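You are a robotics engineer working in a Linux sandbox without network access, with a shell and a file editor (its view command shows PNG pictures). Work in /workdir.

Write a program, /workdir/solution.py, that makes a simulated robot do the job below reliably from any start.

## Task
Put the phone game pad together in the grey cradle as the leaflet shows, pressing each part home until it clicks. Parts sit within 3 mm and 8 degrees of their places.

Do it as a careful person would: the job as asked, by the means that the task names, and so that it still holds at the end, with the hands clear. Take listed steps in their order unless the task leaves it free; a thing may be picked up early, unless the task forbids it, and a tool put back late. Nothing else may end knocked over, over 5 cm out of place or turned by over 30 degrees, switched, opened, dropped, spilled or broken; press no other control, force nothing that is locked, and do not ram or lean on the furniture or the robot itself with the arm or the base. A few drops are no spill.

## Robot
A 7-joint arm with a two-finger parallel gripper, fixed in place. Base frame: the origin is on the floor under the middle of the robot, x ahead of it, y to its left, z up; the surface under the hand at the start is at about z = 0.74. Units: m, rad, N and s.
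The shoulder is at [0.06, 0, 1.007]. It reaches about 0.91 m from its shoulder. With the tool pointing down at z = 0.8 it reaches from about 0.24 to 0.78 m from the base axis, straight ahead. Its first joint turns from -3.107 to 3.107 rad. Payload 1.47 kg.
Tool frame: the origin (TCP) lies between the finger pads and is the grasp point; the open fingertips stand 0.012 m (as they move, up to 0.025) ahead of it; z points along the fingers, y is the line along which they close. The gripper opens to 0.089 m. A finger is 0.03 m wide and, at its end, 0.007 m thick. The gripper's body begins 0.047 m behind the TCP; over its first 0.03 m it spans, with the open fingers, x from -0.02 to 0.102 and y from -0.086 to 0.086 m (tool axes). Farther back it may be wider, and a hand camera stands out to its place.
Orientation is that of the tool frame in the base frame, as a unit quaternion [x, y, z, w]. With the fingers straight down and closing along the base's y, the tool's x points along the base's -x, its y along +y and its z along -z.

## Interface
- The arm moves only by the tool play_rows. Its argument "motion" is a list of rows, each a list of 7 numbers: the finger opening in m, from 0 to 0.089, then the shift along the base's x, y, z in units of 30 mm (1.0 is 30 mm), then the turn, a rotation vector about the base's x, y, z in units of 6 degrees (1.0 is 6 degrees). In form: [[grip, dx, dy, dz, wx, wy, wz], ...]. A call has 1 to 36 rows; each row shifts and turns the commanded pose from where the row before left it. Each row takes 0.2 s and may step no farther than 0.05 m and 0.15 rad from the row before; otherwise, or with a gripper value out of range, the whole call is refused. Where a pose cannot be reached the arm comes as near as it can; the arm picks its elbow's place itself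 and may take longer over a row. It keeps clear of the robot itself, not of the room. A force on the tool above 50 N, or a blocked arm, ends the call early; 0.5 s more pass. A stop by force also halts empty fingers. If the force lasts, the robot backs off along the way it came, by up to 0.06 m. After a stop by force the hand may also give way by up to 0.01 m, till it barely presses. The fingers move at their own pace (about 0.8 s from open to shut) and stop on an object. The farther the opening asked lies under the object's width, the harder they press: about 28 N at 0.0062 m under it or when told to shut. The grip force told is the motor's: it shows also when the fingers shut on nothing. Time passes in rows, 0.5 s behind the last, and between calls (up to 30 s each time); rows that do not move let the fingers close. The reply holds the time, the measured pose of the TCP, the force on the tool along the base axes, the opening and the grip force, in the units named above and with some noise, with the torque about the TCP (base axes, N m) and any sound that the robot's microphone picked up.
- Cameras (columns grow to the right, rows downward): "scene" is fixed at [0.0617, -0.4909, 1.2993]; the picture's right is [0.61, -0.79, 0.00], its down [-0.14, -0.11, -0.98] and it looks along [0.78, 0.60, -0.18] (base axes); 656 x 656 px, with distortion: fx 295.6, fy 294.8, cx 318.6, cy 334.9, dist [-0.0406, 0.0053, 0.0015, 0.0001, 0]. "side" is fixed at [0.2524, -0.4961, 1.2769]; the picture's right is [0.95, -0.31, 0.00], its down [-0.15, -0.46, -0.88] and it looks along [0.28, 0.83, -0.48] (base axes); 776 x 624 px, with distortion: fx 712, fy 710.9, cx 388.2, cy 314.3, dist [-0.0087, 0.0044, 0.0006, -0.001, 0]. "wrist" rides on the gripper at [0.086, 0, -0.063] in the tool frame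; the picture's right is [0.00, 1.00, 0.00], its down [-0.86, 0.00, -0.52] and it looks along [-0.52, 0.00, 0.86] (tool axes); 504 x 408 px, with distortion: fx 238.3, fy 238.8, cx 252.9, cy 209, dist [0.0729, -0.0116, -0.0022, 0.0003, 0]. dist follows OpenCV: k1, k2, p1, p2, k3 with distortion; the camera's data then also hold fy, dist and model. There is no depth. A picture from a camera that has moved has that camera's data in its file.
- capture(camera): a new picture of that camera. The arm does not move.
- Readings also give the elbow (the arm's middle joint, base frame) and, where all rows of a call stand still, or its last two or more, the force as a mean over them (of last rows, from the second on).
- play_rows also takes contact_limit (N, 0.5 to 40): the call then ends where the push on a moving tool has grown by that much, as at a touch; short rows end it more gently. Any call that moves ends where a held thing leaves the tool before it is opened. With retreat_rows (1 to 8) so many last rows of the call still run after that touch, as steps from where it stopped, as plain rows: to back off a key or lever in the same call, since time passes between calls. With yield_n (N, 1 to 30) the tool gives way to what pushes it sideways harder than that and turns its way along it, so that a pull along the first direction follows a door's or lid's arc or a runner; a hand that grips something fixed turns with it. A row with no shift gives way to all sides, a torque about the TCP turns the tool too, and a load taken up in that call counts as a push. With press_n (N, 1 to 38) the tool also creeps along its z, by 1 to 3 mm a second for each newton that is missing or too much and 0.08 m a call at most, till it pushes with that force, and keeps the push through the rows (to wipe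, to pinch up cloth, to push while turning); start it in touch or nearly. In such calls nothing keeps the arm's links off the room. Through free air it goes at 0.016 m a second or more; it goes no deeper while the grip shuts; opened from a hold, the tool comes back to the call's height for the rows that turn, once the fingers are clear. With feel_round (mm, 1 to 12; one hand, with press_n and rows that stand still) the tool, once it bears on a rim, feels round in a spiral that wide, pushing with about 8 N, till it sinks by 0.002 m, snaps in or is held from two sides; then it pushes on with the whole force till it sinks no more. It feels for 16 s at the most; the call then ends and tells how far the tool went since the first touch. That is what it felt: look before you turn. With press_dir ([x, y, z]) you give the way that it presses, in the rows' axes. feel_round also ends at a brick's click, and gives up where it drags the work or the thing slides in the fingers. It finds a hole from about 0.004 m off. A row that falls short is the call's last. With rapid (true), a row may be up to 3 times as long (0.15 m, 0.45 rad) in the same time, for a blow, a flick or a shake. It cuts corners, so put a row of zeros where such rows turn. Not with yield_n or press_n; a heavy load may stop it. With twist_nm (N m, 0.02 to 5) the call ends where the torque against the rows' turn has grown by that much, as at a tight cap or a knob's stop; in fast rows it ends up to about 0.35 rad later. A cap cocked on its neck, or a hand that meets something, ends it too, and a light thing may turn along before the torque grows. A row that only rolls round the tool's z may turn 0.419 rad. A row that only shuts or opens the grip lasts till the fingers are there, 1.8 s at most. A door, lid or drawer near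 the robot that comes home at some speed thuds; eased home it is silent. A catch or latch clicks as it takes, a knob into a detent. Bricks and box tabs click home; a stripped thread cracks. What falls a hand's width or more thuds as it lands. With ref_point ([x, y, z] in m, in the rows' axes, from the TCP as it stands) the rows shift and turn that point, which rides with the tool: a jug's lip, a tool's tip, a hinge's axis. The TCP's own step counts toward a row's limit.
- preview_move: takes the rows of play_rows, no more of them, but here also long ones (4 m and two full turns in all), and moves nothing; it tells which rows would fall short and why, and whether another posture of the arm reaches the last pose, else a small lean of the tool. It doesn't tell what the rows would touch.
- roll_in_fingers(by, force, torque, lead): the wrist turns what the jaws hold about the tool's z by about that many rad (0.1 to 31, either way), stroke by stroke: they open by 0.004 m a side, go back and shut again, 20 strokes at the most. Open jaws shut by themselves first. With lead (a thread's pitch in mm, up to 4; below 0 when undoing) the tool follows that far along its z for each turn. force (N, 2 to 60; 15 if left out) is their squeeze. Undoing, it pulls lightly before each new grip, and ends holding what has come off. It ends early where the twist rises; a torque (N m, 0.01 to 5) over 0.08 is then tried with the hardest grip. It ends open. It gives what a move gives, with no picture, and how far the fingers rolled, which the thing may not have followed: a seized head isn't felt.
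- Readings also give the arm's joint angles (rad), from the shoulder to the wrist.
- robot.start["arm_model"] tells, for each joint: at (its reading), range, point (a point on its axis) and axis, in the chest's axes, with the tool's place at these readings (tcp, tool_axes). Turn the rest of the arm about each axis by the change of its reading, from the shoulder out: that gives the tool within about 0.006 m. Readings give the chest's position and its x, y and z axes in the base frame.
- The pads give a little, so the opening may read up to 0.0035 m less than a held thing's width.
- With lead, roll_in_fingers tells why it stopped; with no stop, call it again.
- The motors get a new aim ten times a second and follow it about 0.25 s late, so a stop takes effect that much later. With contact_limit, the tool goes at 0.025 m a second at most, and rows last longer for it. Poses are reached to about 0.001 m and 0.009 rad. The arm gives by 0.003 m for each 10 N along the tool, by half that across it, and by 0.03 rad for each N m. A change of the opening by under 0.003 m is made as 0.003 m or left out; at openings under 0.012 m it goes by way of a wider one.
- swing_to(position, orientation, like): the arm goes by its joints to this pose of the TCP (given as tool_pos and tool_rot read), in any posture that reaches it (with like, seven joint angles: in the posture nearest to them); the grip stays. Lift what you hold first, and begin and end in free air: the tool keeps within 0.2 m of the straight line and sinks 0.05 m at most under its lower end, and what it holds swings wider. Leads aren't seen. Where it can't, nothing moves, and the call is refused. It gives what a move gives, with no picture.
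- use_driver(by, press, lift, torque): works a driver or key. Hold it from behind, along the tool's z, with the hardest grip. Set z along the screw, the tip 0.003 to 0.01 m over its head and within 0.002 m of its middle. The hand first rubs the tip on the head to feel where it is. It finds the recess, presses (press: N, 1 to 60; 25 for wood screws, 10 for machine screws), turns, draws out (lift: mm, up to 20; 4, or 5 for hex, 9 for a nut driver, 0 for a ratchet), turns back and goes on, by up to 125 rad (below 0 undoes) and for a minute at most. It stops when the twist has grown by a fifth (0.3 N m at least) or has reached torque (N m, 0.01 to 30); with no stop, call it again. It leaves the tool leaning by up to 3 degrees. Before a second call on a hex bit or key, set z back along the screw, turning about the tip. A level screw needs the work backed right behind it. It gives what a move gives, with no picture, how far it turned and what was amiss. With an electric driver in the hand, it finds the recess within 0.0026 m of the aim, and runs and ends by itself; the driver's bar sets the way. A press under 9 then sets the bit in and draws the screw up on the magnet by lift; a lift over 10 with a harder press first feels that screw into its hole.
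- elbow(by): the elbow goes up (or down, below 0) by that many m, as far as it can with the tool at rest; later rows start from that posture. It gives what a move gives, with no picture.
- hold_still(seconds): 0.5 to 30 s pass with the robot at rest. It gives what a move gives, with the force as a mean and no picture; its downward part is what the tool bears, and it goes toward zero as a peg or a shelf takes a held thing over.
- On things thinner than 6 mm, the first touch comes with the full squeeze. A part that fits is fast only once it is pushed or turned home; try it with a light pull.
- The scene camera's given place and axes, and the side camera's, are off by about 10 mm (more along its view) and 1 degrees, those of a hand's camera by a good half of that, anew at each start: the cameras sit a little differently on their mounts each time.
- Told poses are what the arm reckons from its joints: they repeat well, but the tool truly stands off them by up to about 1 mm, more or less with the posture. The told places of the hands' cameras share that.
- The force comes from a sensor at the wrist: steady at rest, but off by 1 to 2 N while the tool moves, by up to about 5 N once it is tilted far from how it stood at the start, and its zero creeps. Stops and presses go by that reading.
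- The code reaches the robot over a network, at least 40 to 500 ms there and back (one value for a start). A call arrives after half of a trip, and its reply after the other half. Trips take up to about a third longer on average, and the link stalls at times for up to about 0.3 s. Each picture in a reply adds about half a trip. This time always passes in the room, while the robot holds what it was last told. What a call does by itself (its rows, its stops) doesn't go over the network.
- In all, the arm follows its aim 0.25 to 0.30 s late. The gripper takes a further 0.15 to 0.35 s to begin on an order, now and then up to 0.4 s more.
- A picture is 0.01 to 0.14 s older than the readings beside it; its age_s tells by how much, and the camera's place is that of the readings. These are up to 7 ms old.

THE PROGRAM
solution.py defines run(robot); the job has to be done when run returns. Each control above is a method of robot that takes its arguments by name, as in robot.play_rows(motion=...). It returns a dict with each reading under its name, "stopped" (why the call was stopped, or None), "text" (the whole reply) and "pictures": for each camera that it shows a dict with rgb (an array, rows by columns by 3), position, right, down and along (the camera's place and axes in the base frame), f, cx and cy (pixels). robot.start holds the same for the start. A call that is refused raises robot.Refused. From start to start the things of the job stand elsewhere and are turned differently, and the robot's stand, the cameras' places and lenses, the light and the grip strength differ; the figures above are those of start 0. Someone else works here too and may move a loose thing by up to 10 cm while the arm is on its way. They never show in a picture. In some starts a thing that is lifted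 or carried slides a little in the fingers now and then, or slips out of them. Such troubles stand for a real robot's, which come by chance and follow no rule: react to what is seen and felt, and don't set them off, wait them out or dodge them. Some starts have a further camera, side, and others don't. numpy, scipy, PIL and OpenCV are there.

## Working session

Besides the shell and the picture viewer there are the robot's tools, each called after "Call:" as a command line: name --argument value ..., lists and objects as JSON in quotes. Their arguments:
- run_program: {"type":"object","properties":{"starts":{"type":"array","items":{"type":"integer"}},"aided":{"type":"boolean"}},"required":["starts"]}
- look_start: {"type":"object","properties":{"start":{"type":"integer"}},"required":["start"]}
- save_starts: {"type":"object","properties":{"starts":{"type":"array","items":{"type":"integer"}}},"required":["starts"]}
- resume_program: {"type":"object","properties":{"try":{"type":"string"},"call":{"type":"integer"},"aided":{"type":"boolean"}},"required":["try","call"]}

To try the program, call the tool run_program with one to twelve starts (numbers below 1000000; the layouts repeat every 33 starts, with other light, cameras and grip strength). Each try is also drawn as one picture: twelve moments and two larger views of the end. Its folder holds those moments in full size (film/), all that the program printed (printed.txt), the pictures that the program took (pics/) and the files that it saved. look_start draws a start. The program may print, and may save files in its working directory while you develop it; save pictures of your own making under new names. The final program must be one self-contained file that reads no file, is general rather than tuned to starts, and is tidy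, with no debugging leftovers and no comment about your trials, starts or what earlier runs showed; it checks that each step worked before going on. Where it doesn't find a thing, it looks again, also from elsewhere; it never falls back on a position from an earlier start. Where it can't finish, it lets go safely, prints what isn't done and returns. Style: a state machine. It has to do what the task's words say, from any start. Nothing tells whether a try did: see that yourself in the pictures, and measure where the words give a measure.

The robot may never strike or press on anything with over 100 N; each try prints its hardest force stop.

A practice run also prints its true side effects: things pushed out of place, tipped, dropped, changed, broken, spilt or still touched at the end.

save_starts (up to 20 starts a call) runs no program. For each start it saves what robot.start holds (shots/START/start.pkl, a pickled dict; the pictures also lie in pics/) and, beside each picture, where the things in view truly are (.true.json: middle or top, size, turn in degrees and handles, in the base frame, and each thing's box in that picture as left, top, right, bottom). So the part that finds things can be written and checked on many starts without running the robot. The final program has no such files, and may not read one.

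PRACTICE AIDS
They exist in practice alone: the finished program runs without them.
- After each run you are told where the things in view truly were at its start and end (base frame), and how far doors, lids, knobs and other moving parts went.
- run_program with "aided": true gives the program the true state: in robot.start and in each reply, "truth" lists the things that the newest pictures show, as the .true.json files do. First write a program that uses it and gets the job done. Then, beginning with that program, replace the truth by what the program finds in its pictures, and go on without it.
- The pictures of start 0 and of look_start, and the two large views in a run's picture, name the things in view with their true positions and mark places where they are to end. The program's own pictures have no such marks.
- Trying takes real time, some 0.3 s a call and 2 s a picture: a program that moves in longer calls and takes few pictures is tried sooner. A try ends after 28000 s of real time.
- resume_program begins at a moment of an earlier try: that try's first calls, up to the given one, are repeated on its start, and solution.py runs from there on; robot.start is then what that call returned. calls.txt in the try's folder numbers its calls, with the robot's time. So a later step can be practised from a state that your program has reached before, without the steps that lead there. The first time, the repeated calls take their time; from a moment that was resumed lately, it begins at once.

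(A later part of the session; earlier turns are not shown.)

```bash
cd /workdir && cat src/h_job.py
```

```text
# ---------------------------------------------------------------- the job

# Views of the cradle for the calibration: yaw against the pad frame and slant in degrees, distance
CALIBRATION_VIEWS = [(180, 10, 0.16), (180, 62, 0.17), (240, 35, 0.17), (120, 62, 0.17),
                     (60, 62, 0.17), (0, 10, 0.16), (0, 62, 0.17), (-60, 35, 0.17)]
BENCH_AREA = (-0.45, 0.42), (-0.345, 0.27)
SEARCH_ORDER = [SHELL, COVER, BOARD, CELL, CLIP, KEY, STICK, CAP, MOTOR, RED_BUTTON, *BUTTONS.values()]
PARENTS = {MOTOR: SHELL, CELL: SHELL, BOARD: SHELL, COVER: SHELL, STICK: BOARD, SHELL: CRADLE}
PLATE = 11.8 * MM  # the top of the cradle's plate
HOVER = 22 * MM
MOST_SETBACKS = 10


class State(Enum):
    CALIBRATE = auto()
    SURVEY = auto()
    LOCATE = auto()
    PICK = auto()
    CARRY = auto()
    SET_DOWN = auto()
    SEAT = auto()
    INSPECT = auto()
    PRESS = auto()
    ADVANCE = auto()
    RECOVER = auto()
    FINISH = auto()
    DONE = auto()


class Job:
    """The state machine. Each state is a method that does its work and gives the next state."""

    def __init__(self, robot):
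        self.robot = robot
        self.arm = Arm(robot)
        self.pilot = Pilot(self.arm)
        self.pad = self.grey = None
        self.fixtures, self.seated, self.loose = [], [], []
        self.surveys = 0
        self.begin_step()

    def begin_step(self):
        self.part = None    # the part for this step, where it was last seen
        self.plan = None
        self.hold = None    # the tool's pose in the frame of the part, while it is held
        self.socket = None  # the pose in which the held part is to end, as last seen
        self.failed = []    # tool poses of grasps that came to nothing
        self.bumps = []     # what the fingers have met
        self.doubts = []    # places where the part was sought in vain
        self.setbacks = self.misses = 0

    def run(self, state=State.CALIBRATE):
        while state is not State.DONE:
            try:
                state = getattr(self, state.name.lower())()
            except (Setback, self.robot.Refused) as setback:
                print(f"{state.name.lower()} ({self.kind.name}): {setback}")
                self.setbacks += 1
                state = State.RECOVER if self.setbacks <= MOST_SETBACKS + 3 else State.DONE
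        left = [step.kind.name for step in STEPS[len(self.seated):]]
        print("Not done: " + ", ".join(left) if left else "The game pad is put together.")

    # ---- what is known

    @property
    def step(self):
        return STEPS[min(len(self.seated), len(STEPS) - 1)]

    @property
    def kind(self):
        return self.step.kind

    @property
    def others(self):
        return self.fixtures + self.seated + self.loose

    @property
    def assembly(self):
        """The pad frame as the shell has it, which has a little play in the cradle."""
        return self.seated[0].pose @ inverse(STEPS[0].seat) if self.seated else self.pad

    @property
    def seat_pose(self):
        return self.assembly @ self.step.seat

    @property
    def latched(self):
        return self.arm.sounds[-1:] == ["snap"]

    def holding(self):
        return self.hold is not None and self.arm.opening > self.plan.grasp.width - 4.5 * MM

    def airspace(self):
        lying = [self.part] if self.part and self.hold is None else []
        return Relief(self.pad, self.others + lying, CLUTTER)

    def planner(self):
        return Planner(self.arm.kinematics, self.pad, self.others + self.bumps)

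    def travel(self, target):
        load = np.zeros((0, 3)) if self.hold is None else apply(inverse(self.hold), self.kind.solid.skin)
        self.pilot.travel(target, self.airspace(), load)

    # ---- looking

    def see(self, point, reach, slant, **wishes):
        self.arm.grip = WIDEST
        self.travel(self.pilot.viewpoint(point, reach, slant * DEG, self.airspace(), **wishes))
        return self.arm.look()

    def place_cradle(self, pad, doubt=0.0):
        """Takes this for the pad frame; the leaflet stands somewhere behind it."""
        self.pad = pad
        self.fixtures = [Thing(CRADLE, pad)] + [Thing(LEAFLET, pad @ shift(x, -doubt) @ LEAFLET_STAND)
                                                for x in (-0.09, 0.09)]

    def measure(self):
        """Updates the part's pose from two close views, twice if the first two were not aimed at it."""
        kind, covers, bench = self.kind, solids(self.others), self.pad[2, 3]
        radius = kind.solid.radius
        for _ in range(2):
            centre = middle(self.part)
            views = []
            for slant in (20, 45):
                views.append(self.see(centre, 0.13 + radius / 2, slant, radius=radius,
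                                      unlike=[unit(centre - view.eye) for view in views]))
            if np.all(np.abs(apply(inverse(self.pad), centre)[:2]) < CRADLE.solid.high[:2]):
                T, support = examine(kind, self.part.pose, views, covers)
                found = support > 0.45
            else:
                evidences = [Evidence(view, self.grey, self.others) for view in views]
                T, support = refine(kind, np.r_[centre[:2], bench], evidences, covers)
                T, found = settle(kind, T, views, bench, covers), support > 0.65
            self.part = Thing(kind, T) if found else None
            if not found:
                self.doubts.append(centre)
                raise Setback("it is not where it was expected")
            if np.linalg.norm((middle(self.part) - centre)[:2]) < 7 * MM:
                return

    def sight_seat(self, view, covers):
        """The seat as this view has it, which cancels the arm's own error."""
        sigma = [MM, MM, LOCKED, LOCKED, LOCKED, 0.005]
        drift = fit(CRADLE.solid, self.pad, [view], sigma, covers=covers + solids(self.seated)).pose @ inverse(self.pad)
        for parent in self.seated:
            if parent.kind is PARENTS.get(self.kind, COVER):
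                rest = solids(thing for thing in self.seated if thing is not parent)
                found = fit(parent.kind.solid, drift @ parent.pose, [view], np.multiply(sigma, 0.4),
                            reaches=(2, 1.5), covers=covers + rest + solids(self.fixtures[:1]))
                drift = found.pose @ inverse(parent.pose)
        return drift @ self.seat_pose

    # ---- touching

    def touch(self, point):
        """Brings the shut fingertips down on a point till they bear on it."""
        target = self.planner().push(point)
        self.arm.grip = 0
        self.travel(shift(z=HOVER) @ target)
        if not self.arm.move(shift(z=-0.008) @ target, stride=0.002, contact_limit=2):
            self.rise()
            raise Setback("the fingertips met nothing")
        self.arm.press(4)

    def push_home(self, forces):
        """Presses harder and harder till the part clicks."""
        for force in forces:
            if not self.latched:
                self.arm.press(force, yield_n=1.5)

    def rise(self, height=0.035):
        self.arm.go(shift(z=height) @ self.arm.aim)

    def let_go(self, spare=3 * MM):
        self.hold = None
        self.arm.set_grip(max(self.arm.opening, self.plan.grasp.width) + spare)
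        self.rise()

    # ---- the states

    def calibrate(self):
        """Finds the cradle from afar, then works out the hand camera's mount from views of it."""
        cameras = sorted(self.robot.start["pictures"])
        camera = cameras[self.setbacks % len(cameras)]
        self.place_cradle(spot_cradle(View(self.robot.capture(camera=camera)["pictures"][camera])).pose, 0.04)
        self.arm.mount = np.eye(4)
        views = [self.see(self.pad[:3, 3], 0.26, 15, facing=yaw_of(self.pad) + np.pi)]
        seen = [fit_cradle(views[0], self.pad, 0.07, 6 * DEG)]
        if seen[0].support < 0.3:
            raise Setback("the cradle was not found")
        self.place_cradle(shift(*seen[0].pose[:2, 3], BENCH_HEIGHT) @ turn(z=yaw_of(seen[0].pose)))
        self.touch(self.pad[:3, 3] + PLATE * UP)
        height = self.arm.tool[2, 3] - fingertip(0) - PLATE
        self.arm.ease()
        self.rise()
        for yaw, slant, reach in CALIBRATION_VIEWS:
            views.append(self.see(self.pad[:3, 3] + 0.012 * UP, reach, slant, facing=yaw_of(self.pad) + yaw * DEG))
            seen.append(fit_cradle(views[-1], self.pad, 0.03, 3 * DEG))
        self.arm.mount, pad, error = calibrate(views, [found.pose for found in seen], height)
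        if error > 0.5:
            raise Setback("the views of the cradle disagree")
        self.place_cradle(pad)
        for view in views:
            view.pose = view.pose @ self.arm.mount
        self.grey = cradle_grey(views, pad)
        return State.SURVEY

    def survey(self):
        """Looks over the whole bench, each time from other places, and finds all loose parts."""
        self.part, self.loose = None, []
        stagger = 0.03 * (0, 1, -1)[self.surveys % 3]
        self.surveys += 1
        xs = np.linspace(0.33, -0.33, 4) + stagger
        views = [self.see(apply(self.pad, (x, y - stagger / 2, 0)), 0.25, 15, aside=30 * DEG)
                 for y, row in ((0.17, xs), (0, xs[::-1]), (-0.18, xs)) for x in row]
        evidences = [Evidence(view, self.grey, self.fixtures[:1] + self.seated) for view in views]
        last = find_leaflet(evidences, self.pad)
        self.fixtures = [thing for thing in self.fixtures if thing.kind is not LEAFLET] + [last]
        for kind in sorted([step.kind for step in STEPS[len(self.seated):]], key=SEARCH_ORDER.index):
            for evidence in evidences:
                evidence.explain(last.kind.solid, last.pose)
            doubts = self.doubts if kind is self.kind else ()
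            last = Thing(kind, find(kind, evidences, self.pad, BENCH_AREA, doubts).pose)
            self.loose.append(last)
            if kind is CELL:
                self.fixtures[1:-1] = find_holder(last, evidences)
        return State.LOCATE

    def locate(self):
        """Measures the part for this step from close by and plans how to take it."""
        if self.part is None:
            self.part = self.loose.pop([thing.kind for thing in self.loose].index(self.kind))
        self.measure()
        planner = self.planner()
        self.plan = planner.direct(self.part, self.seat_pose, self.failed) \
            or planner.staged(self.part, self.seat_pose, self.failed)
        if self.plan is None:
            self.bumps = []
            raise Setback("there is no way to take it")
        return State.PICK

    def pick(self):
        """Goes above the part, makes sure that it is still there, and takes it."""
        arm, grasp, solid = self.arm, self.plan.grasp, self.kind.solid
        self.failed.append(grasp.tool)
        arm.grip = min(WIDEST, grasp.opening + 0.025)
        self.travel(shift(z=0.03) @ grasp.tool)
        view = arm.look()
        found = fit(solid, self.part.pose, [view], level_sigma(self.kind, self.part.pose, MM),
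                    covers=solids(self.others))
        if found.support < 0.2 or distance(found.pose, self.part.pose) > 2.5 * MM:
            raise Setback("it has moved")
        target = found.pose @ inverse(self.part.pose) @ grasp.tool
        self.part = Thing(self.kind, found.pose)
        arm.set_grip(grasp.opening)
        arm.move(shift(z=0.012) @ target, contact_limit=8)
        if not arm.reading["stopped"]:
            arm.move(target, stride=0.004, contact_limit=4, rest=1)
        if distance(arm.tool, target) > 2.5 * MM:
            self.bumps += under_fingers(arm.tool, arm.opening)
            self.rise()
            raise Setback("the fingers met something")
        arm.set_grip(0)
        if not grasp.width - 4.5 * MM < arm.opening < grasp.opening - SPARE + 2 * MM:
            self.let_go()
            raise Setback("the fingers did not close on it")
        view, error = arm.look(), inverse(target) @ arm.tool
        expected = view.tool @ inverse(hold_of(grasp) @ shift(error[0, 3], 0, error[2, 3]))
        self.part = Thing(self.kind, find_gripped(self.kind, expected, view, grasp.askew, solids(self.others)).pose)
        self.hold = inverse(self.part.pose) @ view.tool
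        return State.CARRY

    def carry(self):
        """Takes the part above its goal and looks how it now sits in the fingers."""
        arm = self.arm
        self.travel(shift(z=HOVER) @ self.plan.goal @ self.hold)
        view = arm.look()
        if not self.holding():
            raise Setback("it slipped out of the fingers")
        found = find_carried(self.kind, view.tool @ inverse(self.hold), view)
        self.hold = inverse(found.pose) @ view.tool
        if not self.plan.home:
            return State.SET_DOWN
        way_round = pose(rotation=(inverse(self.seat_pose) @ self.plan.goal)[:3, :3])
        self.socket = self.sight_seat(view, [(self.kind.solid, found.pose)]) @ way_round
        return State.SEAT

    def set_down(self):
        """Lowers the part until it touches the bench and lets it go there."""
        arm = self.arm
        arm.move(shift(z=-0.008) @ self.plan.goal @ self.hold, stride=0.003, contact_limit=2)
        self.part = Thing(self.kind, arm.tool @ inverse(self.hold))
        self.let_go(SPARE)
        return State.LOCATE if self.setbacks <= MOST_SETBACKS else State.FINISH

    def seat(self):
        """Lowers the part into its seat and presses it until it clicks."""
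        arm, kind = self.arm, self.kind
        target = self.socket @ self.hold
        arm.sounds.clear()
        arm.go(shift(z=HOVER - 2 * MM) @ target)
        arm.move(shift(z=-0.004) @ target, stride=0.002, contact_limit=2)

        def entered():
            offset = arm.tool[:3, 3] - target[:3, 3]
            return self.latched or (-3 * MM < offset[2] < kind.entry + 0.8 * MM * min(self.misses, 2)
                                    and np.linalg.norm(offset[:2]) < 3.5 * MM)

        self.push_home([5])
        if not entered():
            arm.press(10, feel_round=2.5)
        went_in = entered()
        if went_in and kind is not SHELL and not kind.drop:
            self.push_home([10, 16, 24])
        arm.ease()
        if not self.holding():
            raise Setback("it slipped out of the fingers")
        if not went_in:
            self.misses += 1
            self.rise(HOVER)
            raise Setback("it did not go in")
        self.part = Thing(kind, arm.tool @ inverse(self.hold))
        self.let_go()
        return State.ADVANCE if self.latched else State.INSPECT

    def inspect(self):
        """Looks at a part that was let go without a click."""
        self.measure()
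        offset = inverse(self.seat_pose) @ self.part.pose
        askew = wrap(yaw_of(offset), 2 * np.pi / self.kind.turns) if self.kind.turns else 0
        if np.linalg.norm(offset[:2, 3]) > 2 * MM or offset[2, 3] > (2 if self.kind is SHELL else 5) * MM \
                or tilt_of(offset) > 8 * DEG or abs(askew) > 5 * DEG:
            raise Setback("it does not lie in its seat")
        return State.ADVANCE if self.kind is SHELL else State.PRESS

    def press(self):
        """Presses a part that lies in its seat home with the shut fingertips."""
        top = apply(self.seat_pose, self.kind.solid.centre * (1, 1, 2))
        self.touch(top)
        self.push_home([10, 16, 24, 32])
        self.arm.ease()
        flush = self.arm.tool[2, 3] - fingertip(0) < top[2] + 0.7 * MM
        self.rise()
        if not (self.latched or flush):
            raise Setback("it did not click")
        return State.ADVANCE

    def advance(self):
        """Books the part as seated and turns to the next step."""
        home = self.seat_pose
        if self.kind is SHELL:
            home = shift(*self.part.pose[:2, 3], home[2, 3]) @ turn(z=yaw_of(self.part.pose))
        self.seated.append(Thing(self.kind, home))
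        self.begin_step()
        return State.LOCATE if len(self.seated) < len(STEPS) else State.FINISH

    def recover(self):
        """Chooses where to take up the work again; a part that keeps missing its seat is put back."""
        if self.hold is not None and not self.holding():
            self.part = self.hold = None
        if self.hold is not None and self.setbacks <= MOST_SETBACKS + 1:
            if self.setbacks % 2 == 0 or self.setbacks > MOST_SETBACKS:
                self.plan = Plan(self.plan.grasp, self.part.pose, False)
            return State.CARRY
        if self.setbacks > MOST_SETBACKS:
            return State.FINISH
        if self.grey is None:
            return State.CALIBRATE
        return State.LOCATE if self.part else State.SURVEY

    def finish(self):
        """Puts down whatever is still held and takes the hand clear."""
        arm = self.arm
        if self.holding():
            arm.move(shift(z=-0.15) @ arm.aim, stride=0.005, contact_limit=2)
            self.let_go()
        arm.move(shift(z=0.08) @ arm.aim)
        return State.DONE


def run(robot):
    Job(robot).run()
```

```bash
cd /workdir && cat src/a_geometry.py src/b_parts.py
```

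```text
"""Assembles the phone game pad in its cradle, in the order of the leaflet.

Every part has a small solid model. The hand camera is calibrated on the cradle, parts are
found by colour and placed by fitting their model's edges to the pictures, grasps are chosen
against a model of the bench, and a state machine picks, seats and checks one part at a time.
Models and seats are given in mm; everything else is in m, rad and N.
"""
import itertools
from collections import namedtuple
from enum import Enum, auto
from functools import cached_property

import cv2
import numpy as np
from scipy.ndimage import maximum_filter1d
from scipy.spatial.transform import Rotation

MM = 1e-3
DEG = np.pi / 180
UP = np.array([0.0, 0.0, 1.0])


# ---------------------------------------------------------------- poses (4 x 4 matrices)

def pose(position=(0, 0, 0), rotation=None):
    T = np.eye(4)
    T[:3, 3] = position
    if rotation is not None:
        T[:3, :3] = rotation
    return T


def shift(x=0.0, y=0.0, z=0.0):
    return pose((x, y, z))


def turn(x=0.0, y=0.0, z=0.0):
    return pose(rotation=cv2.Rodrigues(np.array([x, y, z], float))[0])


def nudge(step):
    """The pose of a shift and a rotation vector."""
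    return shift(*step[:3]) @ turn(*step[3:6])


def inverse(T):
    return pose(-T[:3, 3] @ T[:3, :3], T[:3, :3].T)


def apply(T, points):
    return np.asarray(points) @ T[:3, :3].T + T[:3, 3]


def rotation_between(A, B):
    """The rotation vector, in base axes, that turns pose A into pose B."""
    return Rotation.from_matrix(B[:3, :3] @ A[:3, :3].T).as_rotvec()


def distance(A, B):
    return float(np.linalg.norm(A[:3, 3] - B[:3, 3]))


def yaw_of(T):
    return float(np.arctan2(T[1, 0], T[0, 0]))


def tilt_of(T):
    return float(np.arccos(np.clip(T[2, 2], -1, 1)))


def wrap(angle, period=2 * np.pi):
    return (angle + period / 2) % period - period / 2


def unit(v):
    return v / np.maximum(np.linalg.norm(v, axis=-1, keepdims=True), 1e-12)


def spread(span, pitch):
    """Even steps of about that pitch from -span to span."""
    return np.linspace(-1, 1, 2 * round(span / pitch) + 1) * span * (span > pitch / 2)


def combinations(*axes):
    return np.stack(np.meshgrid(*axes, indexing="ij"), -1).reshape(-1, len(axes)).astype(float)


def solve(residuals, x, sigma, scale=0.5, rounds=4):
    """Robust least squares from x on, for parameters with the given prior spread round zero."""
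    sigma = np.asarray(sigma, float)
    for _ in range(rounds):
        r, weight = residuals(x)
        J = np.stack([(residuals(x + 1e-5 * e)[0] - r) / 1e-5 for e in np.eye(len(x))], 1)
        weight = weight / (1 + (r / scale) ** 2) / scale ** 2
        H = J.T @ (J * weight[:, None]) + np.diag(sigma ** -2.0)
        x = x - np.linalg.solve(H, J.T @ (r * weight) + x / sigma ** 2)
    return x


# ---------------------------------------------------------------- solid models

class Block:
    """An upright convex piece, in mm: a disc (size is one number) or a rounded box.

    It may taper to the size `top`, which `skew` sets off. A `cut` block is taken out of the
    blocks listed before it.
    """

    def __init__(self, size, z, paint, at=(0, 0), corner=0, top=None, skew=(0, 0), cut=False):
        self.paint, self.cut = paint, cut
        rims = self.outline(size, corner), self.outline(size if top is None else top, corner) + skew
        rims = [np.c_[rim + at, np.full(len(rim), height)] * MM for rim, height in zip(rims, z)]
        self.vertices = np.vstack(rims)
        sides = unit(np.cross(np.roll(rims[0], -1, 0) - rims[0], rims[1] - rims[0]))
        self.normals = np.vstack([sides, UP, -UP])
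        self.offsets = np.r_[np.sum(sides * rims[0], 1), z[1] * MM, -z[0] * MM]

    @staticmethod
    def outline(size, corner):
        if np.isscalar(size):
            a = np.arange(16) * np.pi / 8
            return np.c_[np.cos(a), np.sin(a)] * size * 0.506
        points = []
        for k, signs in enumerate([(1, 1), (-1, 1), (-1, -1), (1, -1)]):
            for a in (k + np.linspace(0, 1, 4 if corner else 1)) * np.pi / 2:
                points.append((np.array(size) / 2 - corner) * signs
                              + corner * np.array([np.cos(a), np.sin(a)]))
        return np.array(points)


class Solid:
    """A body made of blocks, with ray casting and the edges that a camera can see."""

    def __init__(self, *blocks, spacing=2.0):
        self.blocks = blocks
        self.vertices = np.vstack([b.vertices for b in blocks])
        self.normals = np.vstack([b.normals for b in blocks])
        self.offsets = np.concatenate([b.offsets for b in blocks])
        self.first = np.cumsum([0] + [len(b.offsets) for b in blocks])[:-1]
        self.filled = np.array([not b.cut for b in blocks])
        self.paints = np.array([b.paint for b in blocks] + [""])
        self.hull = np.vstack([b.vertices for b in blocks if not b.cut])
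        self.low, self.high = self.hull.min(0), self.hull.max(0)
        self.centre = (self.low + self.high) / 2
        self.radius = float(np.linalg.norm(self.hull - self.centre, axis=1).max())
        self.marks = self._mark_edges(spacing * MM)
        self.skin = np.vstack([self.hull, self.mark_points(self.marks)[0][::3]])

    def _mark_edges(self, spacing):
        """Rows of (vertex, vertex, fraction, face, face); the faces flank an upright edge."""
        marks, base = [], 0
        for block, face in zip(self.blocks, self.first):
            n = len(block.vertices) // 2
            for rim in (0, n):
                ring = block.vertices[rim:rim + n]
                run = np.r_[0, np.cumsum(np.linalg.norm(np.roll(ring, -1, 0) - ring, axis=1))]
                count = max(8, round(run[-1] / spacing))
                for u in np.interp((np.arange(count) + 0.4) / count * run[-1], run, range(n + 1)):
                    marks.append((base + rim + int(u), base + rim + (int(u) + 1) % n, u % 1, 0, 0))
            count = round((block.vertices[n, 2] - block.vertices[0, 2]) / spacing)
            for k, step in itertools.product(range(n), range(count)):
                marks.append((base + k, base + n + k, (step + 0.5) / count,
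                              face + k, face + (k - 1) % n))
            base += 2 * n
        marks = np.array(marks)
        points = self.mark_points(marks)[0]
        around = combinations(*[(-1, 1)] * 3) * 0.04 * MM
        return marks[np.any([self.contains(points + d) for d in around], 0)]

    def mark_points(self, marks):
        a, b = self.vertices[marks[:, 0].astype(int)], self.vertices[marks[:, 1].astype(int)]
        return a + (b - a) * marks[:, 2:3], unit(b - a)

    def _last_block(self, within):
        return within.shape[-1] - 1 - np.argmax(within[..., ::-1], -1)

    def contains(self, points):
        within = np.maximum.reduceat(points @ self.normals.T - self.offsets, self.first, 1) < 0
        return within.any(1) & self.filled[self._last_block(within)]

    def cast(self, eye, rays):
        """For each ray from the eye: the distance to the body (inf for a miss) and the block."""
        slope = (rays @ self.normals.T).astype(np.float32)
        slope[np.abs(slope) < 1e-9] = 1e-9
        t = (self.offsets - self.normals @ eye).astype(np.float32) / slope
        enter = np.maximum.reduceat(np.where(slope < 0, t, -np.inf), self.first, 1)
        leave = np.minimum.reduceat(np.where(slope > 0, t, np.inf), self.first, 1)
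        hits = np.where(self.filled, enter, leave) + 5e-6
        within = (hits[:, :, None] > enter[:, None]) & (hits[:, :, None] < leave[:, None])
        block = self._last_block(within)
        hits[~(within.any(2) & self.filled[block] & (enter < leave) & (hits > 0))] = np.inf
        rows, nearest = np.arange(len(rays)), hits.argmin(1)
        depth = hits[rows, nearest]
        return depth, np.where(np.isfinite(depth), block[rows, nearest], -1)

    def edges(self, eye, pixel):
        """The edge marks that show from the eye, where a pixel spans that angle."""
        facing = self.normals @ eye > self.offsets
        a, b = self.marks[:, 3].astype(int), self.marks[:, 4].astype(int)
        marks = self.marks[(a == b) | (facing[a] != facing[b])]
        points, tangents = self.mark_points(marks)
        ranges = np.linalg.norm(points - eye, axis=1)
        rays = unit(points - eye)
        seen = (self.cast(eye, rays)[0] > ranges - 0.4 * MM) \
            & (np.abs(np.sum(rays * tangents, 1)) < 0.95)
        marks, points, tangents, ranges, rays = (v[seen] for v in (marks, points, tangents, ranges, rays))
        across = unit(np.cross(rays, tangents))
        sides = []
        for sign in (-1, 1):
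            beside = unit(rays + sign * pixel * across)
            depth, block = self.cast(eye, beside)
            reach = np.minimum(depth, 10.0)
            level = np.abs(eye[2] + beside[:, 2] * reach - points[:, 2]) < 0.12 * MM
            sides.append((self.paints[block], level, reach - ranges))
        (paint_a, level_a, gap_a), (paint_b, level_b, gap_b) = sides
        differ = (paint_a != paint_b) | (level_a != level_b) | (np.abs(gap_a - gap_b) > 3 * MM)
        allowed = np.where(marks[:, 3] == marks[:, 4], 2.5, 7) * MM
        keep = differ & (np.minimum(np.abs(gap_a), np.abs(gap_b)) < allowed)
        return Edges(points[keep], tangents[keep], across[keep])


Edges = namedtuple("Edges", "points tangents across")


def about_middle(solid, T, motion):
    """The pose of a solid after a motion about its middle, along the base's axes."""
    centre = apply(T, solid.centre)
    return shift(*centre) @ motion @ shift(*-centre) @ T


# ---------------------------------------------------------------- the parts and their seats
# The pad frame lies on the bench under the middle of the cradle: x runs along the cradle
# and y toward its CLIP SIDE. Each model stands on z = 0 the way it sits in the pad.

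def mirrored(x, y):
    return [(x, y), (-x, y)]


def corners(x, y):
    return mirrored(x, y) + mirrored(x, -y)


BUTTON_PLACES = {"orange": (46, 14), "teal": (66, 14), "white": (42, -8), "purple": (62, -8)}

UPRIGHT, UPSIDE_DOWN = np.eye(4), turn(x=np.pi)
ON_FRONT, ON_BACK, ON_END = turn(x=np.pi / 2), turn(x=-np.pi / 2), turn(y=np.pi / 2)


class Kind:
    """A kind of part. The fingers take it by its first block.

    turns: how many ways round it fits (0: any way); rests: how it can lie on the bench;
    floors: the heights in mm of what it may lie on (bench, card, riser); drop: how many mm above
    its seat it may be let go; entry: within so many mm of its seat it has passed the seat's rim.
    """

    def __init__(self, name, turns, *blocks, spacing=1.2, rests=(UPRIGHT,), floors=(0, 4), drop=0, entry=2.8):
        self.name, self.turns, self.rests = name, turns, rests
        self.drop, self.entry = drop * MM, (entry + drop) * MM
        self.solid = Solid(*blocks, spacing=spacing)
        self.floors = np.array(floors) * MM

    def resting(self, rest, place, yaw):
        """Its pose when it lies on a point with its middle above it."""
        under = np.r_[apply(rest, self.solid.centre)[:2], apply(rest, self.solid.hull)[:, 2].min()]
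        return shift(*place) @ turn(z=yaw) @ shift(*-under) @ rest

    def yaws(self, rest, step):
        """The yaws at which a resting pose looks different."""
        period = 2 * np.pi if abs(rest[2, 2]) < 0.99 else 2 * np.pi / self.turns if self.turns else step
        return np.arange(0, period - 1e-6, step)


def button(colour, width, height):
    paint = "pale" if colour == "white" else colour
    return Kind(colour + " button", 0, Block(width, (0, height), paint), spacing=1.0, rests=(UPRIGHT, ON_FRONT))


CRADLE = Kind(
    "cradle", 1,
    Block((196, 96), (0, 11.8), "grey", corner=6),
    Block((56.2, 11.4), (11.8, 11.95), "white", at=(0, 41.05)),
    *[Block(6.4, (11.8, 12.6), "white", at=at) for at in corners(89.5, 39)],
    *[Block((20, 8), (11.8, 18.2), "grey", at=at) for at in corners(44, 33.5)],
    *[Block((20, 8), (18.2, 20), "grey", at=at, top=(20, 6.2), skew=(0, np.copysign(0.9, at[1])))
      for at in corners(44, 33.5)],
    *[Block((8, 16), (11.8, 18.2), "grey", at=at) for at in mirrored(81.5, 0)],
    *[Block((8, 16), (18.2, 20), "grey", at=at, top=(6.2, 16), skew=(np.copysign(0.9, at[0]), 0))
      for at in mirrored(81.5, 0)],
    spacing=3)
HOLDER = Kind(
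    "clip holder", 2,
    Block((42, 19.2), (0, 13), "any", corner=2),
    Block((30.4, 7.4), (13, 13.05), "black"))
LEAFLET = Kind(
    "leaflet", 1,
    *[Block((108, 102), (-2, 0), "any", at=(x, y)) for x in (-162, -54, 54, 162) for y in (51, 153, 255)],
    spacing=20)
BUMP = Kind("bump", 2, Block((44, 18), (-30, 0.5), "any"), spacing=20)  # stands for what a finger has met
SHELL = Kind(
    "shell", 1,
    Block((154, 58), (0, 11.5), "black", corner=12.5),
    Block((150, 53.5), (11.5, 13), "black", corner=10.5),
    Block((147, 50), (4.5, 13), "black", corner=8.5, cut=True),
    Block((50.8, 32.6), (2, 4.5), "black", cut=True),
    *[Block((14.8, 24.6), (2, 4.5), "black", at=at, cut=True) for at in mirrored(53, 0)],
    *[Block(7, (4.5, 14.3), "black", at=at) for at in mirrored(38, 11) + mirrored(38, -13)],
    *[Block(4, (14.3, 17.5), "white", at=at) for at in mirrored(38, 11)],
    *[Block(4, (17.5, 20), "white", at=at, top=1.5) for at in mirrored(38, 11)],
    spacing=2)
MOTOR = Kind(
    "motor", 2,
    Block((13.8, 23.8), (0, 10.6), "black", corner=1.5),
    Block((9, 12), (10.6, 10.7), "white"),
    *[Block((9, 3.3), (10.6, 10.7), "yellow", at=(0, y)) for y in (-9, 9)],
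    rests=(UPRIGHT, ON_END, ON_FRONT, UPSIDE_DOWN))
CELL = Kind(
    "cell", 2,
    Block((50, 32), (0, 6.8), "pale"),
    *[Block((6.4, 32), (6.8, 6.9), "yellow", at=at) for at in mirrored(21.8, 0)],
    spacing=2, floors=(0, 4, 12), drop=1.5)
BOARD = Kind(
    "board", 1,
    Block((128, 42), (0, 1.5), "blue", corner=8),
    Block((10, 10), (1.5, 1.8), "black", at=(0, 12)),
    *[Block((20.7, 20.7), (1.5, 4.5), "white", at=at) for at in mirrored(21, -9)],
    *[Block((15.7, 15.7), (1.5, 4.5), "white", at=at, cut=True) for at in mirrored(21, -9)],
    *[Block(6.2, (1.5, 1.6), "yellow", at=at)
      for at in ((-54, 4), (46, 13), (56, 11), (42, -8), (58, -8), (0, 2))],
    spacing=2, floors=(0, 4, 12), drop=4.5)
STICK = Kind(
    "stick module", 4,
    Block((14.8, 14.8), (0, 10), "pale"),
    Block((11, 11), (10, 10.1), "green"),
    Block(4, (10, 16), "pale"),
    rests=(UPRIGHT, ON_FRONT))
COVER = Kind(
    "cover", 1,
    Block((154, 58), (0, 17.5), "yellow", corner=12.4),
    *[Block(22.6, (0, 17.5), "yellow", at=at, cut=True) for at in mirrored(21, -9)],
    *[Block(10.4, (13, 17.5), "yellow", at=at, cut=True) for at in BUTTON_PLACES.values()],
    Block(9.4, (13, 17.5), "yellow", at=(0, 7), cut=True),
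    Block((12.4, 12.4), (13, 17.5), "yellow", at=(-53.3, 1.8), cut=True),
    Block((22.6, 7), (13, 17.5), "yellow", at=(0, 21), cut=True),
    spacing=2)
KEY = Kind(
    "steering key", 4,
    Block((23.8, 23.8), (5.6, 12.7), "black", corner=5),
    Block((11, 11), (0, 5.6), "black"),
    *[Block(4.5, (12.7, 12.8), "grey", at=at) for at in ((8, 0), (-8, 0), (0, 8), (0, -8))],
    rests=(UPRIGHT, turn(x=40 * DEG), UPSIDE_DOWN))
CAP = Kind(
    "thumb cap", 0,
    Block(18.8, (14, 18), "black"),
    Block(10, (11.5, 14), "black", top=18.8),
    Block(10, (9, 11.5), "black"),
    Block(19.9, (2, 9), "black", top=10),
    Block(19.9, (0, 2), "black"),
    rests=(UPRIGHT, ON_FRONT, UPSIDE_DOWN))
CLIP = Kind(
    "phone clip", 1,
    Block((29.8, 5.8), (5.2, 88), "black"),
    Block((22, 5.4), (0, 5.2), "black"),
    *[Block((28.6, 11.5), z, "orange", at=(0, -8.65)) for z in ((13.9, 18.3), (83.6, 88))],
    spacing=2, rests=(ON_FRONT, ON_BACK, ON_END, inverse(ON_END)))
RED_BUTTON = button("red", 8.8, 11)
BUTTONS = {paint: button(paint, 10, 11.6) for paint in BUTTON_PLACES}

Step = namedtuple("Step", "kind seat")


def step(part, x, y, z):
    return Step(part, shift(x * MM, y * MM, z * MM))


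STEPS = [
    step(SHELL, 0, 0, 12),
    step(MOTOR, -53, 0, 14), step(MOTOR, 53, 0, 14), step(CELL, 0, 0, 14),
    step(BOARD, 0, 0, 26.3),
    step(STICK, -21, -9, 27.8), step(STICK, 21, -9, 27.8),
    step(COVER, 0, 0, 24),
    step(RED_BUTTON, 0, 7, 37), step(KEY, -53.6, 2, 37),
    *[step(BUTTONS[paint], *at, 37) for paint, at in BUTTON_PLACES.items()],
    step(CAP, -21, -9, 39), step(CAP, 21, -9, 39),
    step(CLIP, 0, 21, 37),
]

WIDEST = 0.089


def fingertip(opening):
    """How far the fingertips stand ahead of the TCP; the linkage advances them as they close."""
    return np.sqrt(0.055 ** 2 - (opening / 2 - 0.009) ** 2) - 0.03004


def fingers(opening):
    """The two fingers in the tool frame."""
    tip, half = fingertip(opening) / MM, opening / 2 / MM
    return Solid(*[Block((width, outer - inner), (tip - back, tip - front), "any",
                         at=(0, side * (half + (inner + outer) / 2)))
                   for side in (-1, 1)
                   for width, inner, outer, front, back in ((31, -0.3, 7.5, -0.4, 39),
                                                            (26, 7, 15, 8, 39),
                                                            (38, 2, 50, 38, 75))],
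                 spacing=50)
```

```bash
cd /workdir && cat src/c_vision.py
```

```text
# ---------------------------------------------------------------- pictures and model fitting

Matches = namedtuple("Matches", "points pixels normals weights expected")
Fit = namedtuple("Fit", "pose support")
LOCKED = 1e-6  # the freedom of a parameter that is to stay as it is


def sample(image, pixels, outside=0):
    return cv2.remap(image, pixels.astype(np.float32), None, cv2.INTER_LINEAR,
                     borderMode=cv2.BORDER_CONSTANT, borderValue=outside)


class View:
    """A picture with its camera. `covers` are the (solid, pose) pairs that ride in front of it."""

    def __init__(self, picture, covers=()):
        self.rgb = np.asarray(picture["rgb"], np.float32)
        self.focus = np.array([picture["f"], picture.get("fy", picture["f"])])
        self.middle = np.array([picture["cx"], picture["cy"]])
        self.dist = np.array(picture.get("dist", np.zeros(5)), float)
        axes = np.array([picture[name] for name in ("right", "down", "along")], float).T
        self.pose = pose(picture["position"], Rotation.from_matrix(axes).as_matrix())
        self.covers = list(covers)

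    @property
    def eye(self):
        return self.pose[:3, 3]

    def project(self, points, camera=None):
        local = apply(inverse(self.pose if camera is None else camera), points)
        depth = np.maximum(local[..., 2], np.hypot(local[..., 0], local[..., 1]) / 1.8 + 1e-6)
        x, y = local[..., 0] / depth, local[..., 1] / depth
        k1, k2, p1, p2, k3 = self.dist
        r2 = x * x + y * y
        gain = 1 + r2 * (k1 + r2 * (k2 + r2 * k3)) + 2 * (p1 * y + p2 * x)
        return np.stack([x * gain + p2 * r2, y * gain + p1 * r2], -1) * self.focus + self.middle

    def shows(self, pixels, border=3):
        size = np.array(self.rgb.shape[1::-1])
        return np.all((pixels > border) & (pixels < size - 1 - border), -1)

    def hides(self, points, covers=()):
        hidden = np.zeros(len(points), bool)
        rays, ranges = unit(points - self.eye), np.linalg.norm(points - self.eye, axis=1)
        for solid, T in self.covers + list(covers):
            centre = apply(T, solid.centre) - self.eye
            near = centre @ centre - (rays @ centre) ** 2 < solid.radius ** 2
            if near.any():
                depths = solid.cast(apply(inverse(T), self.eye), rays[near] @ T[:3, :3])[0]
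                hidden[near] |= depths < ranges[near] - 0.5 * MM
        return hidden

    def outline(self, solid, T, border, covers):
        """Points on the solid's edges that show, their pixels, the ways along them and how many count."""
        edges = solid.edges(apply(inverse(T), self.eye), 0.8 / self.focus[0])
        points = apply(T, edges.points)
        pixels = self.project(points)
        across = edges.across @ T[:3, :3].T * 0.4 * MM
        hidden = self.hides(np.vstack([points + across, points - across]), covers)
        seen = self.shows(pixels, border) & ~hidden.reshape(2, -1).any(0)
        ahead = self.project(apply(T, edges.points + 0.1 * MM * edges.tangents))
        return edges.points[seen], pixels[seen], unit(ahead - pixels)[seen], max(seen.sum(), 0.4 * len(seen))

    @cached_property
    def structure(self):
        """The products of the picture's slopes, summed over the colours."""
        gx, gy = (cv2.Sobel(self.rgb, cv2.CV_32F, *order, scale=0.22) for order in ((1, 0), (0, 1)))
        return np.dstack([(gx * gx).sum(2), (gx * gy).sum(2), (gy * gy).sum(2)])

    def contrast(self, solid, T, steps, covers):
        """The share of the solid's edges that the picture has, after each small step about its middle."""
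        local, pixels, along, expected = self.outline(solid, T, 6, covers)
        if not len(local):
            return np.zeros(len(steps))
        some = slice(None, None, 1 + len(local) // 150)
        flow = np.array([self.project(apply(about_middle(solid, T, nudge(1e-4 * way)), local[some])) - pixels[some]
                         for way in np.eye(6)], np.float32) / 1e-4
        tx, ty = along[some].T.astype(np.float32)
        shares = []
        for batch in np.array_split(steps.astype(np.float32), 1 + len(steps) // 2000):
            xx, xy, yy = cv2.split(sample(self.structure, pixels[some] + np.tensordot(batch, flow, 1)))
            lengthwise = np.abs(xx * tx ** 2 + 2 * xy * tx * ty + yy * ty ** 2)
            strength = (np.sqrt(np.abs(xx + yy - lengthwise)) - np.sqrt(lengthwise)).clip(0)
            shares.append((strength / (strength + 12)).mean(1))
        return np.concatenate(shares) * len(local) / expected

    def match(self, solid, T, reach, covers=()):
        """Looks for the solid's edges up to `reach` pixels from where pose T puts them."""
        local, pixels, along, expected = self.outline(solid, T, reach + 3, covers)
        if not len(local):
            return Matches(local, pixels, along, np.zeros(0), expected)
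        normals = along[:, ::-1] * (-1, 1)
        offsets = np.arange(-reach - 1, reach + 1.1, 0.25)
        line = pixels[:, None] + offsets[:, None] * normals[:, None]
        profile = sum(cv2.remap(self.rgb, (line + k * along[:, None]).astype(np.float32), None,
                                cv2.INTER_CUBIC) for k in (-1, 0, 1)) / 3
        step = np.linalg.norm(profile[:, 6:] - profile[:, :-6], axis=2)
        offsets = offsets[4:-4]
        peaks = (step[:, 1:-1] > step[:, :-2]) & (step[:, 1:-1] >= step[:, 2:])
        merit = peaks * step[:, 1:-1] * np.exp(-0.85 * (offsets / reach) ** 2)
        best = merit.argmax(1)
        before, top, after = (step[np.arange(len(best)), best + k] for k in range(3))
        offset = offsets[best] + 0.125 * (before - after) / np.minimum(before - 2 * top + after, -1e-6)
        found = merit.max(1) > 5
        return Matches(local[found], (pixels + offset[:, None] * normals)[found], normals[found],
                       np.minimum(1, top[found] / 30), expected)

    def misfit(self, matches, T, camera=None):
        pixels = self.project(apply(T, matches.points), camera)
        return np.sum((pixels - matches.pixels) * matches.normals, 1)


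def fit(solid, guess, views, sigma, frame=None, reaches=(3, 2, 1.5), covers=()):
    """Moves a solid onto its edges in the views; sigma is the freedom along and about `frame`."""
    frame = shift(*apply(guess, solid.centre)) if frame is None else frame
    local = inverse(frame) @ guess

    def residuals(x):
        T = frame @ nudge(x) @ local
        return (np.concatenate([view.misfit(m, T) for view, m in zip(views, matches)]),
                np.concatenate([m.weights for m in matches]))

    x = np.zeros(6)
    for reach in reaches:
        matches = [view.match(solid, frame @ nudge(x) @ local, reach, covers) for view in views]
        x = solve(residuals, x, sigma)
    misfits, weights = residuals(x)
    support = np.sum(weights * (np.abs(misfits) < 0.8)) / max(1, sum(m.expected for m in matches))
    return Fit(frame @ nudge(x) @ local, float(support))


def scan(solid, guess, views, steps, covers=(), count=1):
    """The poses, a few well apart, that the edges in the views favour among steps from a guess."""
    shares = np.mean([view.contrast(solid, guess, steps, covers) for view in views], 0)
    found = []
    for _ in range(count):
        best = shares.argmax()
        found.append(Fit(about_middle(solid, guess, nudge(steps[best])), shares[best]))
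        shares[np.linalg.norm((steps - steps[best]) * np.repeat((1, solid.radius), 3), axis=1) < 2.5 * MM] = 0
    return found


# ---------------------------------------------------------------- the cradle

BENCH_HEIGHT = 0.74

# How the cradle and what lies round it look: x range, y range, blueness, log brightness
CRADLE_SCENE = [
    ((-0.40, 0.37), (-0.16, 0.22), -0.6, 0.15),
    ((-0.32, 0.345), (-0.07, 0.21), 0.5, -0.6),
    ((-0.29, 0.315), (0.10, 0.195), -0.4, -0.2),
    ((-0.29, -0.12), (-0.058, 0.065), -0.4, 0.2),
    ((0.135, 0.31), (-0.058, 0.065), -0.4, 0.2),
    ((-0.098, 0.098), (-0.048, 0.048), 0.0, 0.0),
    ((-0.028, 0.028), (0.0355, 0.0465), -0.1, 0.7),
]


def grid(xs, ys, z=0.0):
    x, y = np.meshgrid(xs, ys)
    return np.stack([x, y, np.full_like(x, z)], -1)


def correlate_cradle(view, frames, span, window, cell):
    """The best match, within `span` of any of the frames, of a window of the cradle's scene."""
    xs, ys = (np.arange(low, high, cell) for low, high in window)
    template = np.zeros((len(ys), len(xs), 2), np.float32)
    for (x0, x1), (y0, y1), *tones in CRADLE_SCENE:
        template[np.ix_((ys >= y0) & (ys < y1), (xs >= x0) & (xs < x1))] = tones
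    logs = np.log(cv2.GaussianBlur(view.rgb, None, 0.8) + 8)
    tones = np.dstack([logs[..., 2] - logs[..., 0], logs.mean(2)])
    steps = round(span / cell)
    ground = grid(*[axis[0] + cell * np.arange(-steps, len(axis) + steps) for axis in (xs, ys)], 0.011)
    best = Fit(None, -1.0)
    for frame in frames:
        flat = sample(tones, view.project(apply(frame, ground)), np.median(tones, (0, 1)).tolist())
        flat += (np.indices(flat.shape).sum(0) % 2).astype(np.float32) * 0.02
        _, score, _, place = cv2.minMaxLoc(cv2.matchTemplate(flat, template, cv2.TM_CCOEFF_NORMED))
        if score > best.support:
            best = Fit(frame @ shift(*(np.array(place) - steps) * cell), score)
    return best


def spot_cradle(view):
    """A rough pose of the cradle from a distant view."""
    frames = [shift(0.2, 0, BENCH_HEIGHT) @ turn(z=yaw * DEG) for yaw in range(0, 360, 5)]
    return correlate_cradle(view, frames, 0.8, CRADLE_SCENE[0][:2], 6 * MM)


def fit_cradle(view, guess, span, spread):
    """The pose of the cradle as one close view has it, within a span and a spread of yaw."""
    frames = [guess @ turn(z=yaw) for yaw in np.arange(-spread, spread + 0.01, 1.5 * DEG)]
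    near = correlate_cradle(view, frames, span, ((-0.115, 0.115), (-0.062, 0.07)), 1 * MM).pose
    sigma = [4 * MM] * 3 + [0.01, 0.01, 0.02]
    near = fit(CRADLE.solid, near, [view], sigma, reaches=(5, 4, 3)).pose
    tries = [fit(CRADLE.solid, near @ shift(x * MM), [view], sigma, reaches=(4, 2))
             for x in range(-36, 37, 4)]
    return fit(CRADLE.solid, max(tries, key=lambda f: f.support).pose, [view], sigma)


def calibrate(views, seen, height):
    """The correction of the hand camera's mount and the pad frame that explain all views.

    `seen` holds the pose of the cradle that each view gives by itself; `height` is the bench's.
    """
    start = shift(*np.median([T[:2, 3] for T in seen], 0), height) @ turn(z=yaw_of(seen[0]))

    def cameras(x):
        return [shift(*slip) @ view.pose @ nudge(x[6:12]) for view, slip in zip(views, x[12:].reshape(-1, 3))]

    def residuals(x):
        pad = start @ nudge(x[:6])
        return (np.concatenate([view.misfit(m, pad, camera)
                                for view, m, camera in zip(views, matches, cameras(x))]),
                np.concatenate([m.weights for m in matches]))

    sigma = [0.01, 0.01, LOCKED, 2e-4, 2e-4, 0.05] + [0.01] * 3 + [0.02] * 3 + [0.03 * MM] * 3 * len(views)
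    x = np.zeros(len(sigma))
    for scale in (10, 2, 0.5, 0.5):
        matches = [view.match(CRADLE.solid, T, 2) for view, T in zip(views, seen)]
        x = solve(residuals, x, sigma, scale)
        if scale < 10:
            seen = [view.pose @ inverse(camera) @ start @ nudge(x[:6]) for view, camera in zip(views, cameras(x))]
    return nudge(x[6:12]), start @ nudge(x[:6]), float(np.median(np.abs(residuals(x)[0])))
```

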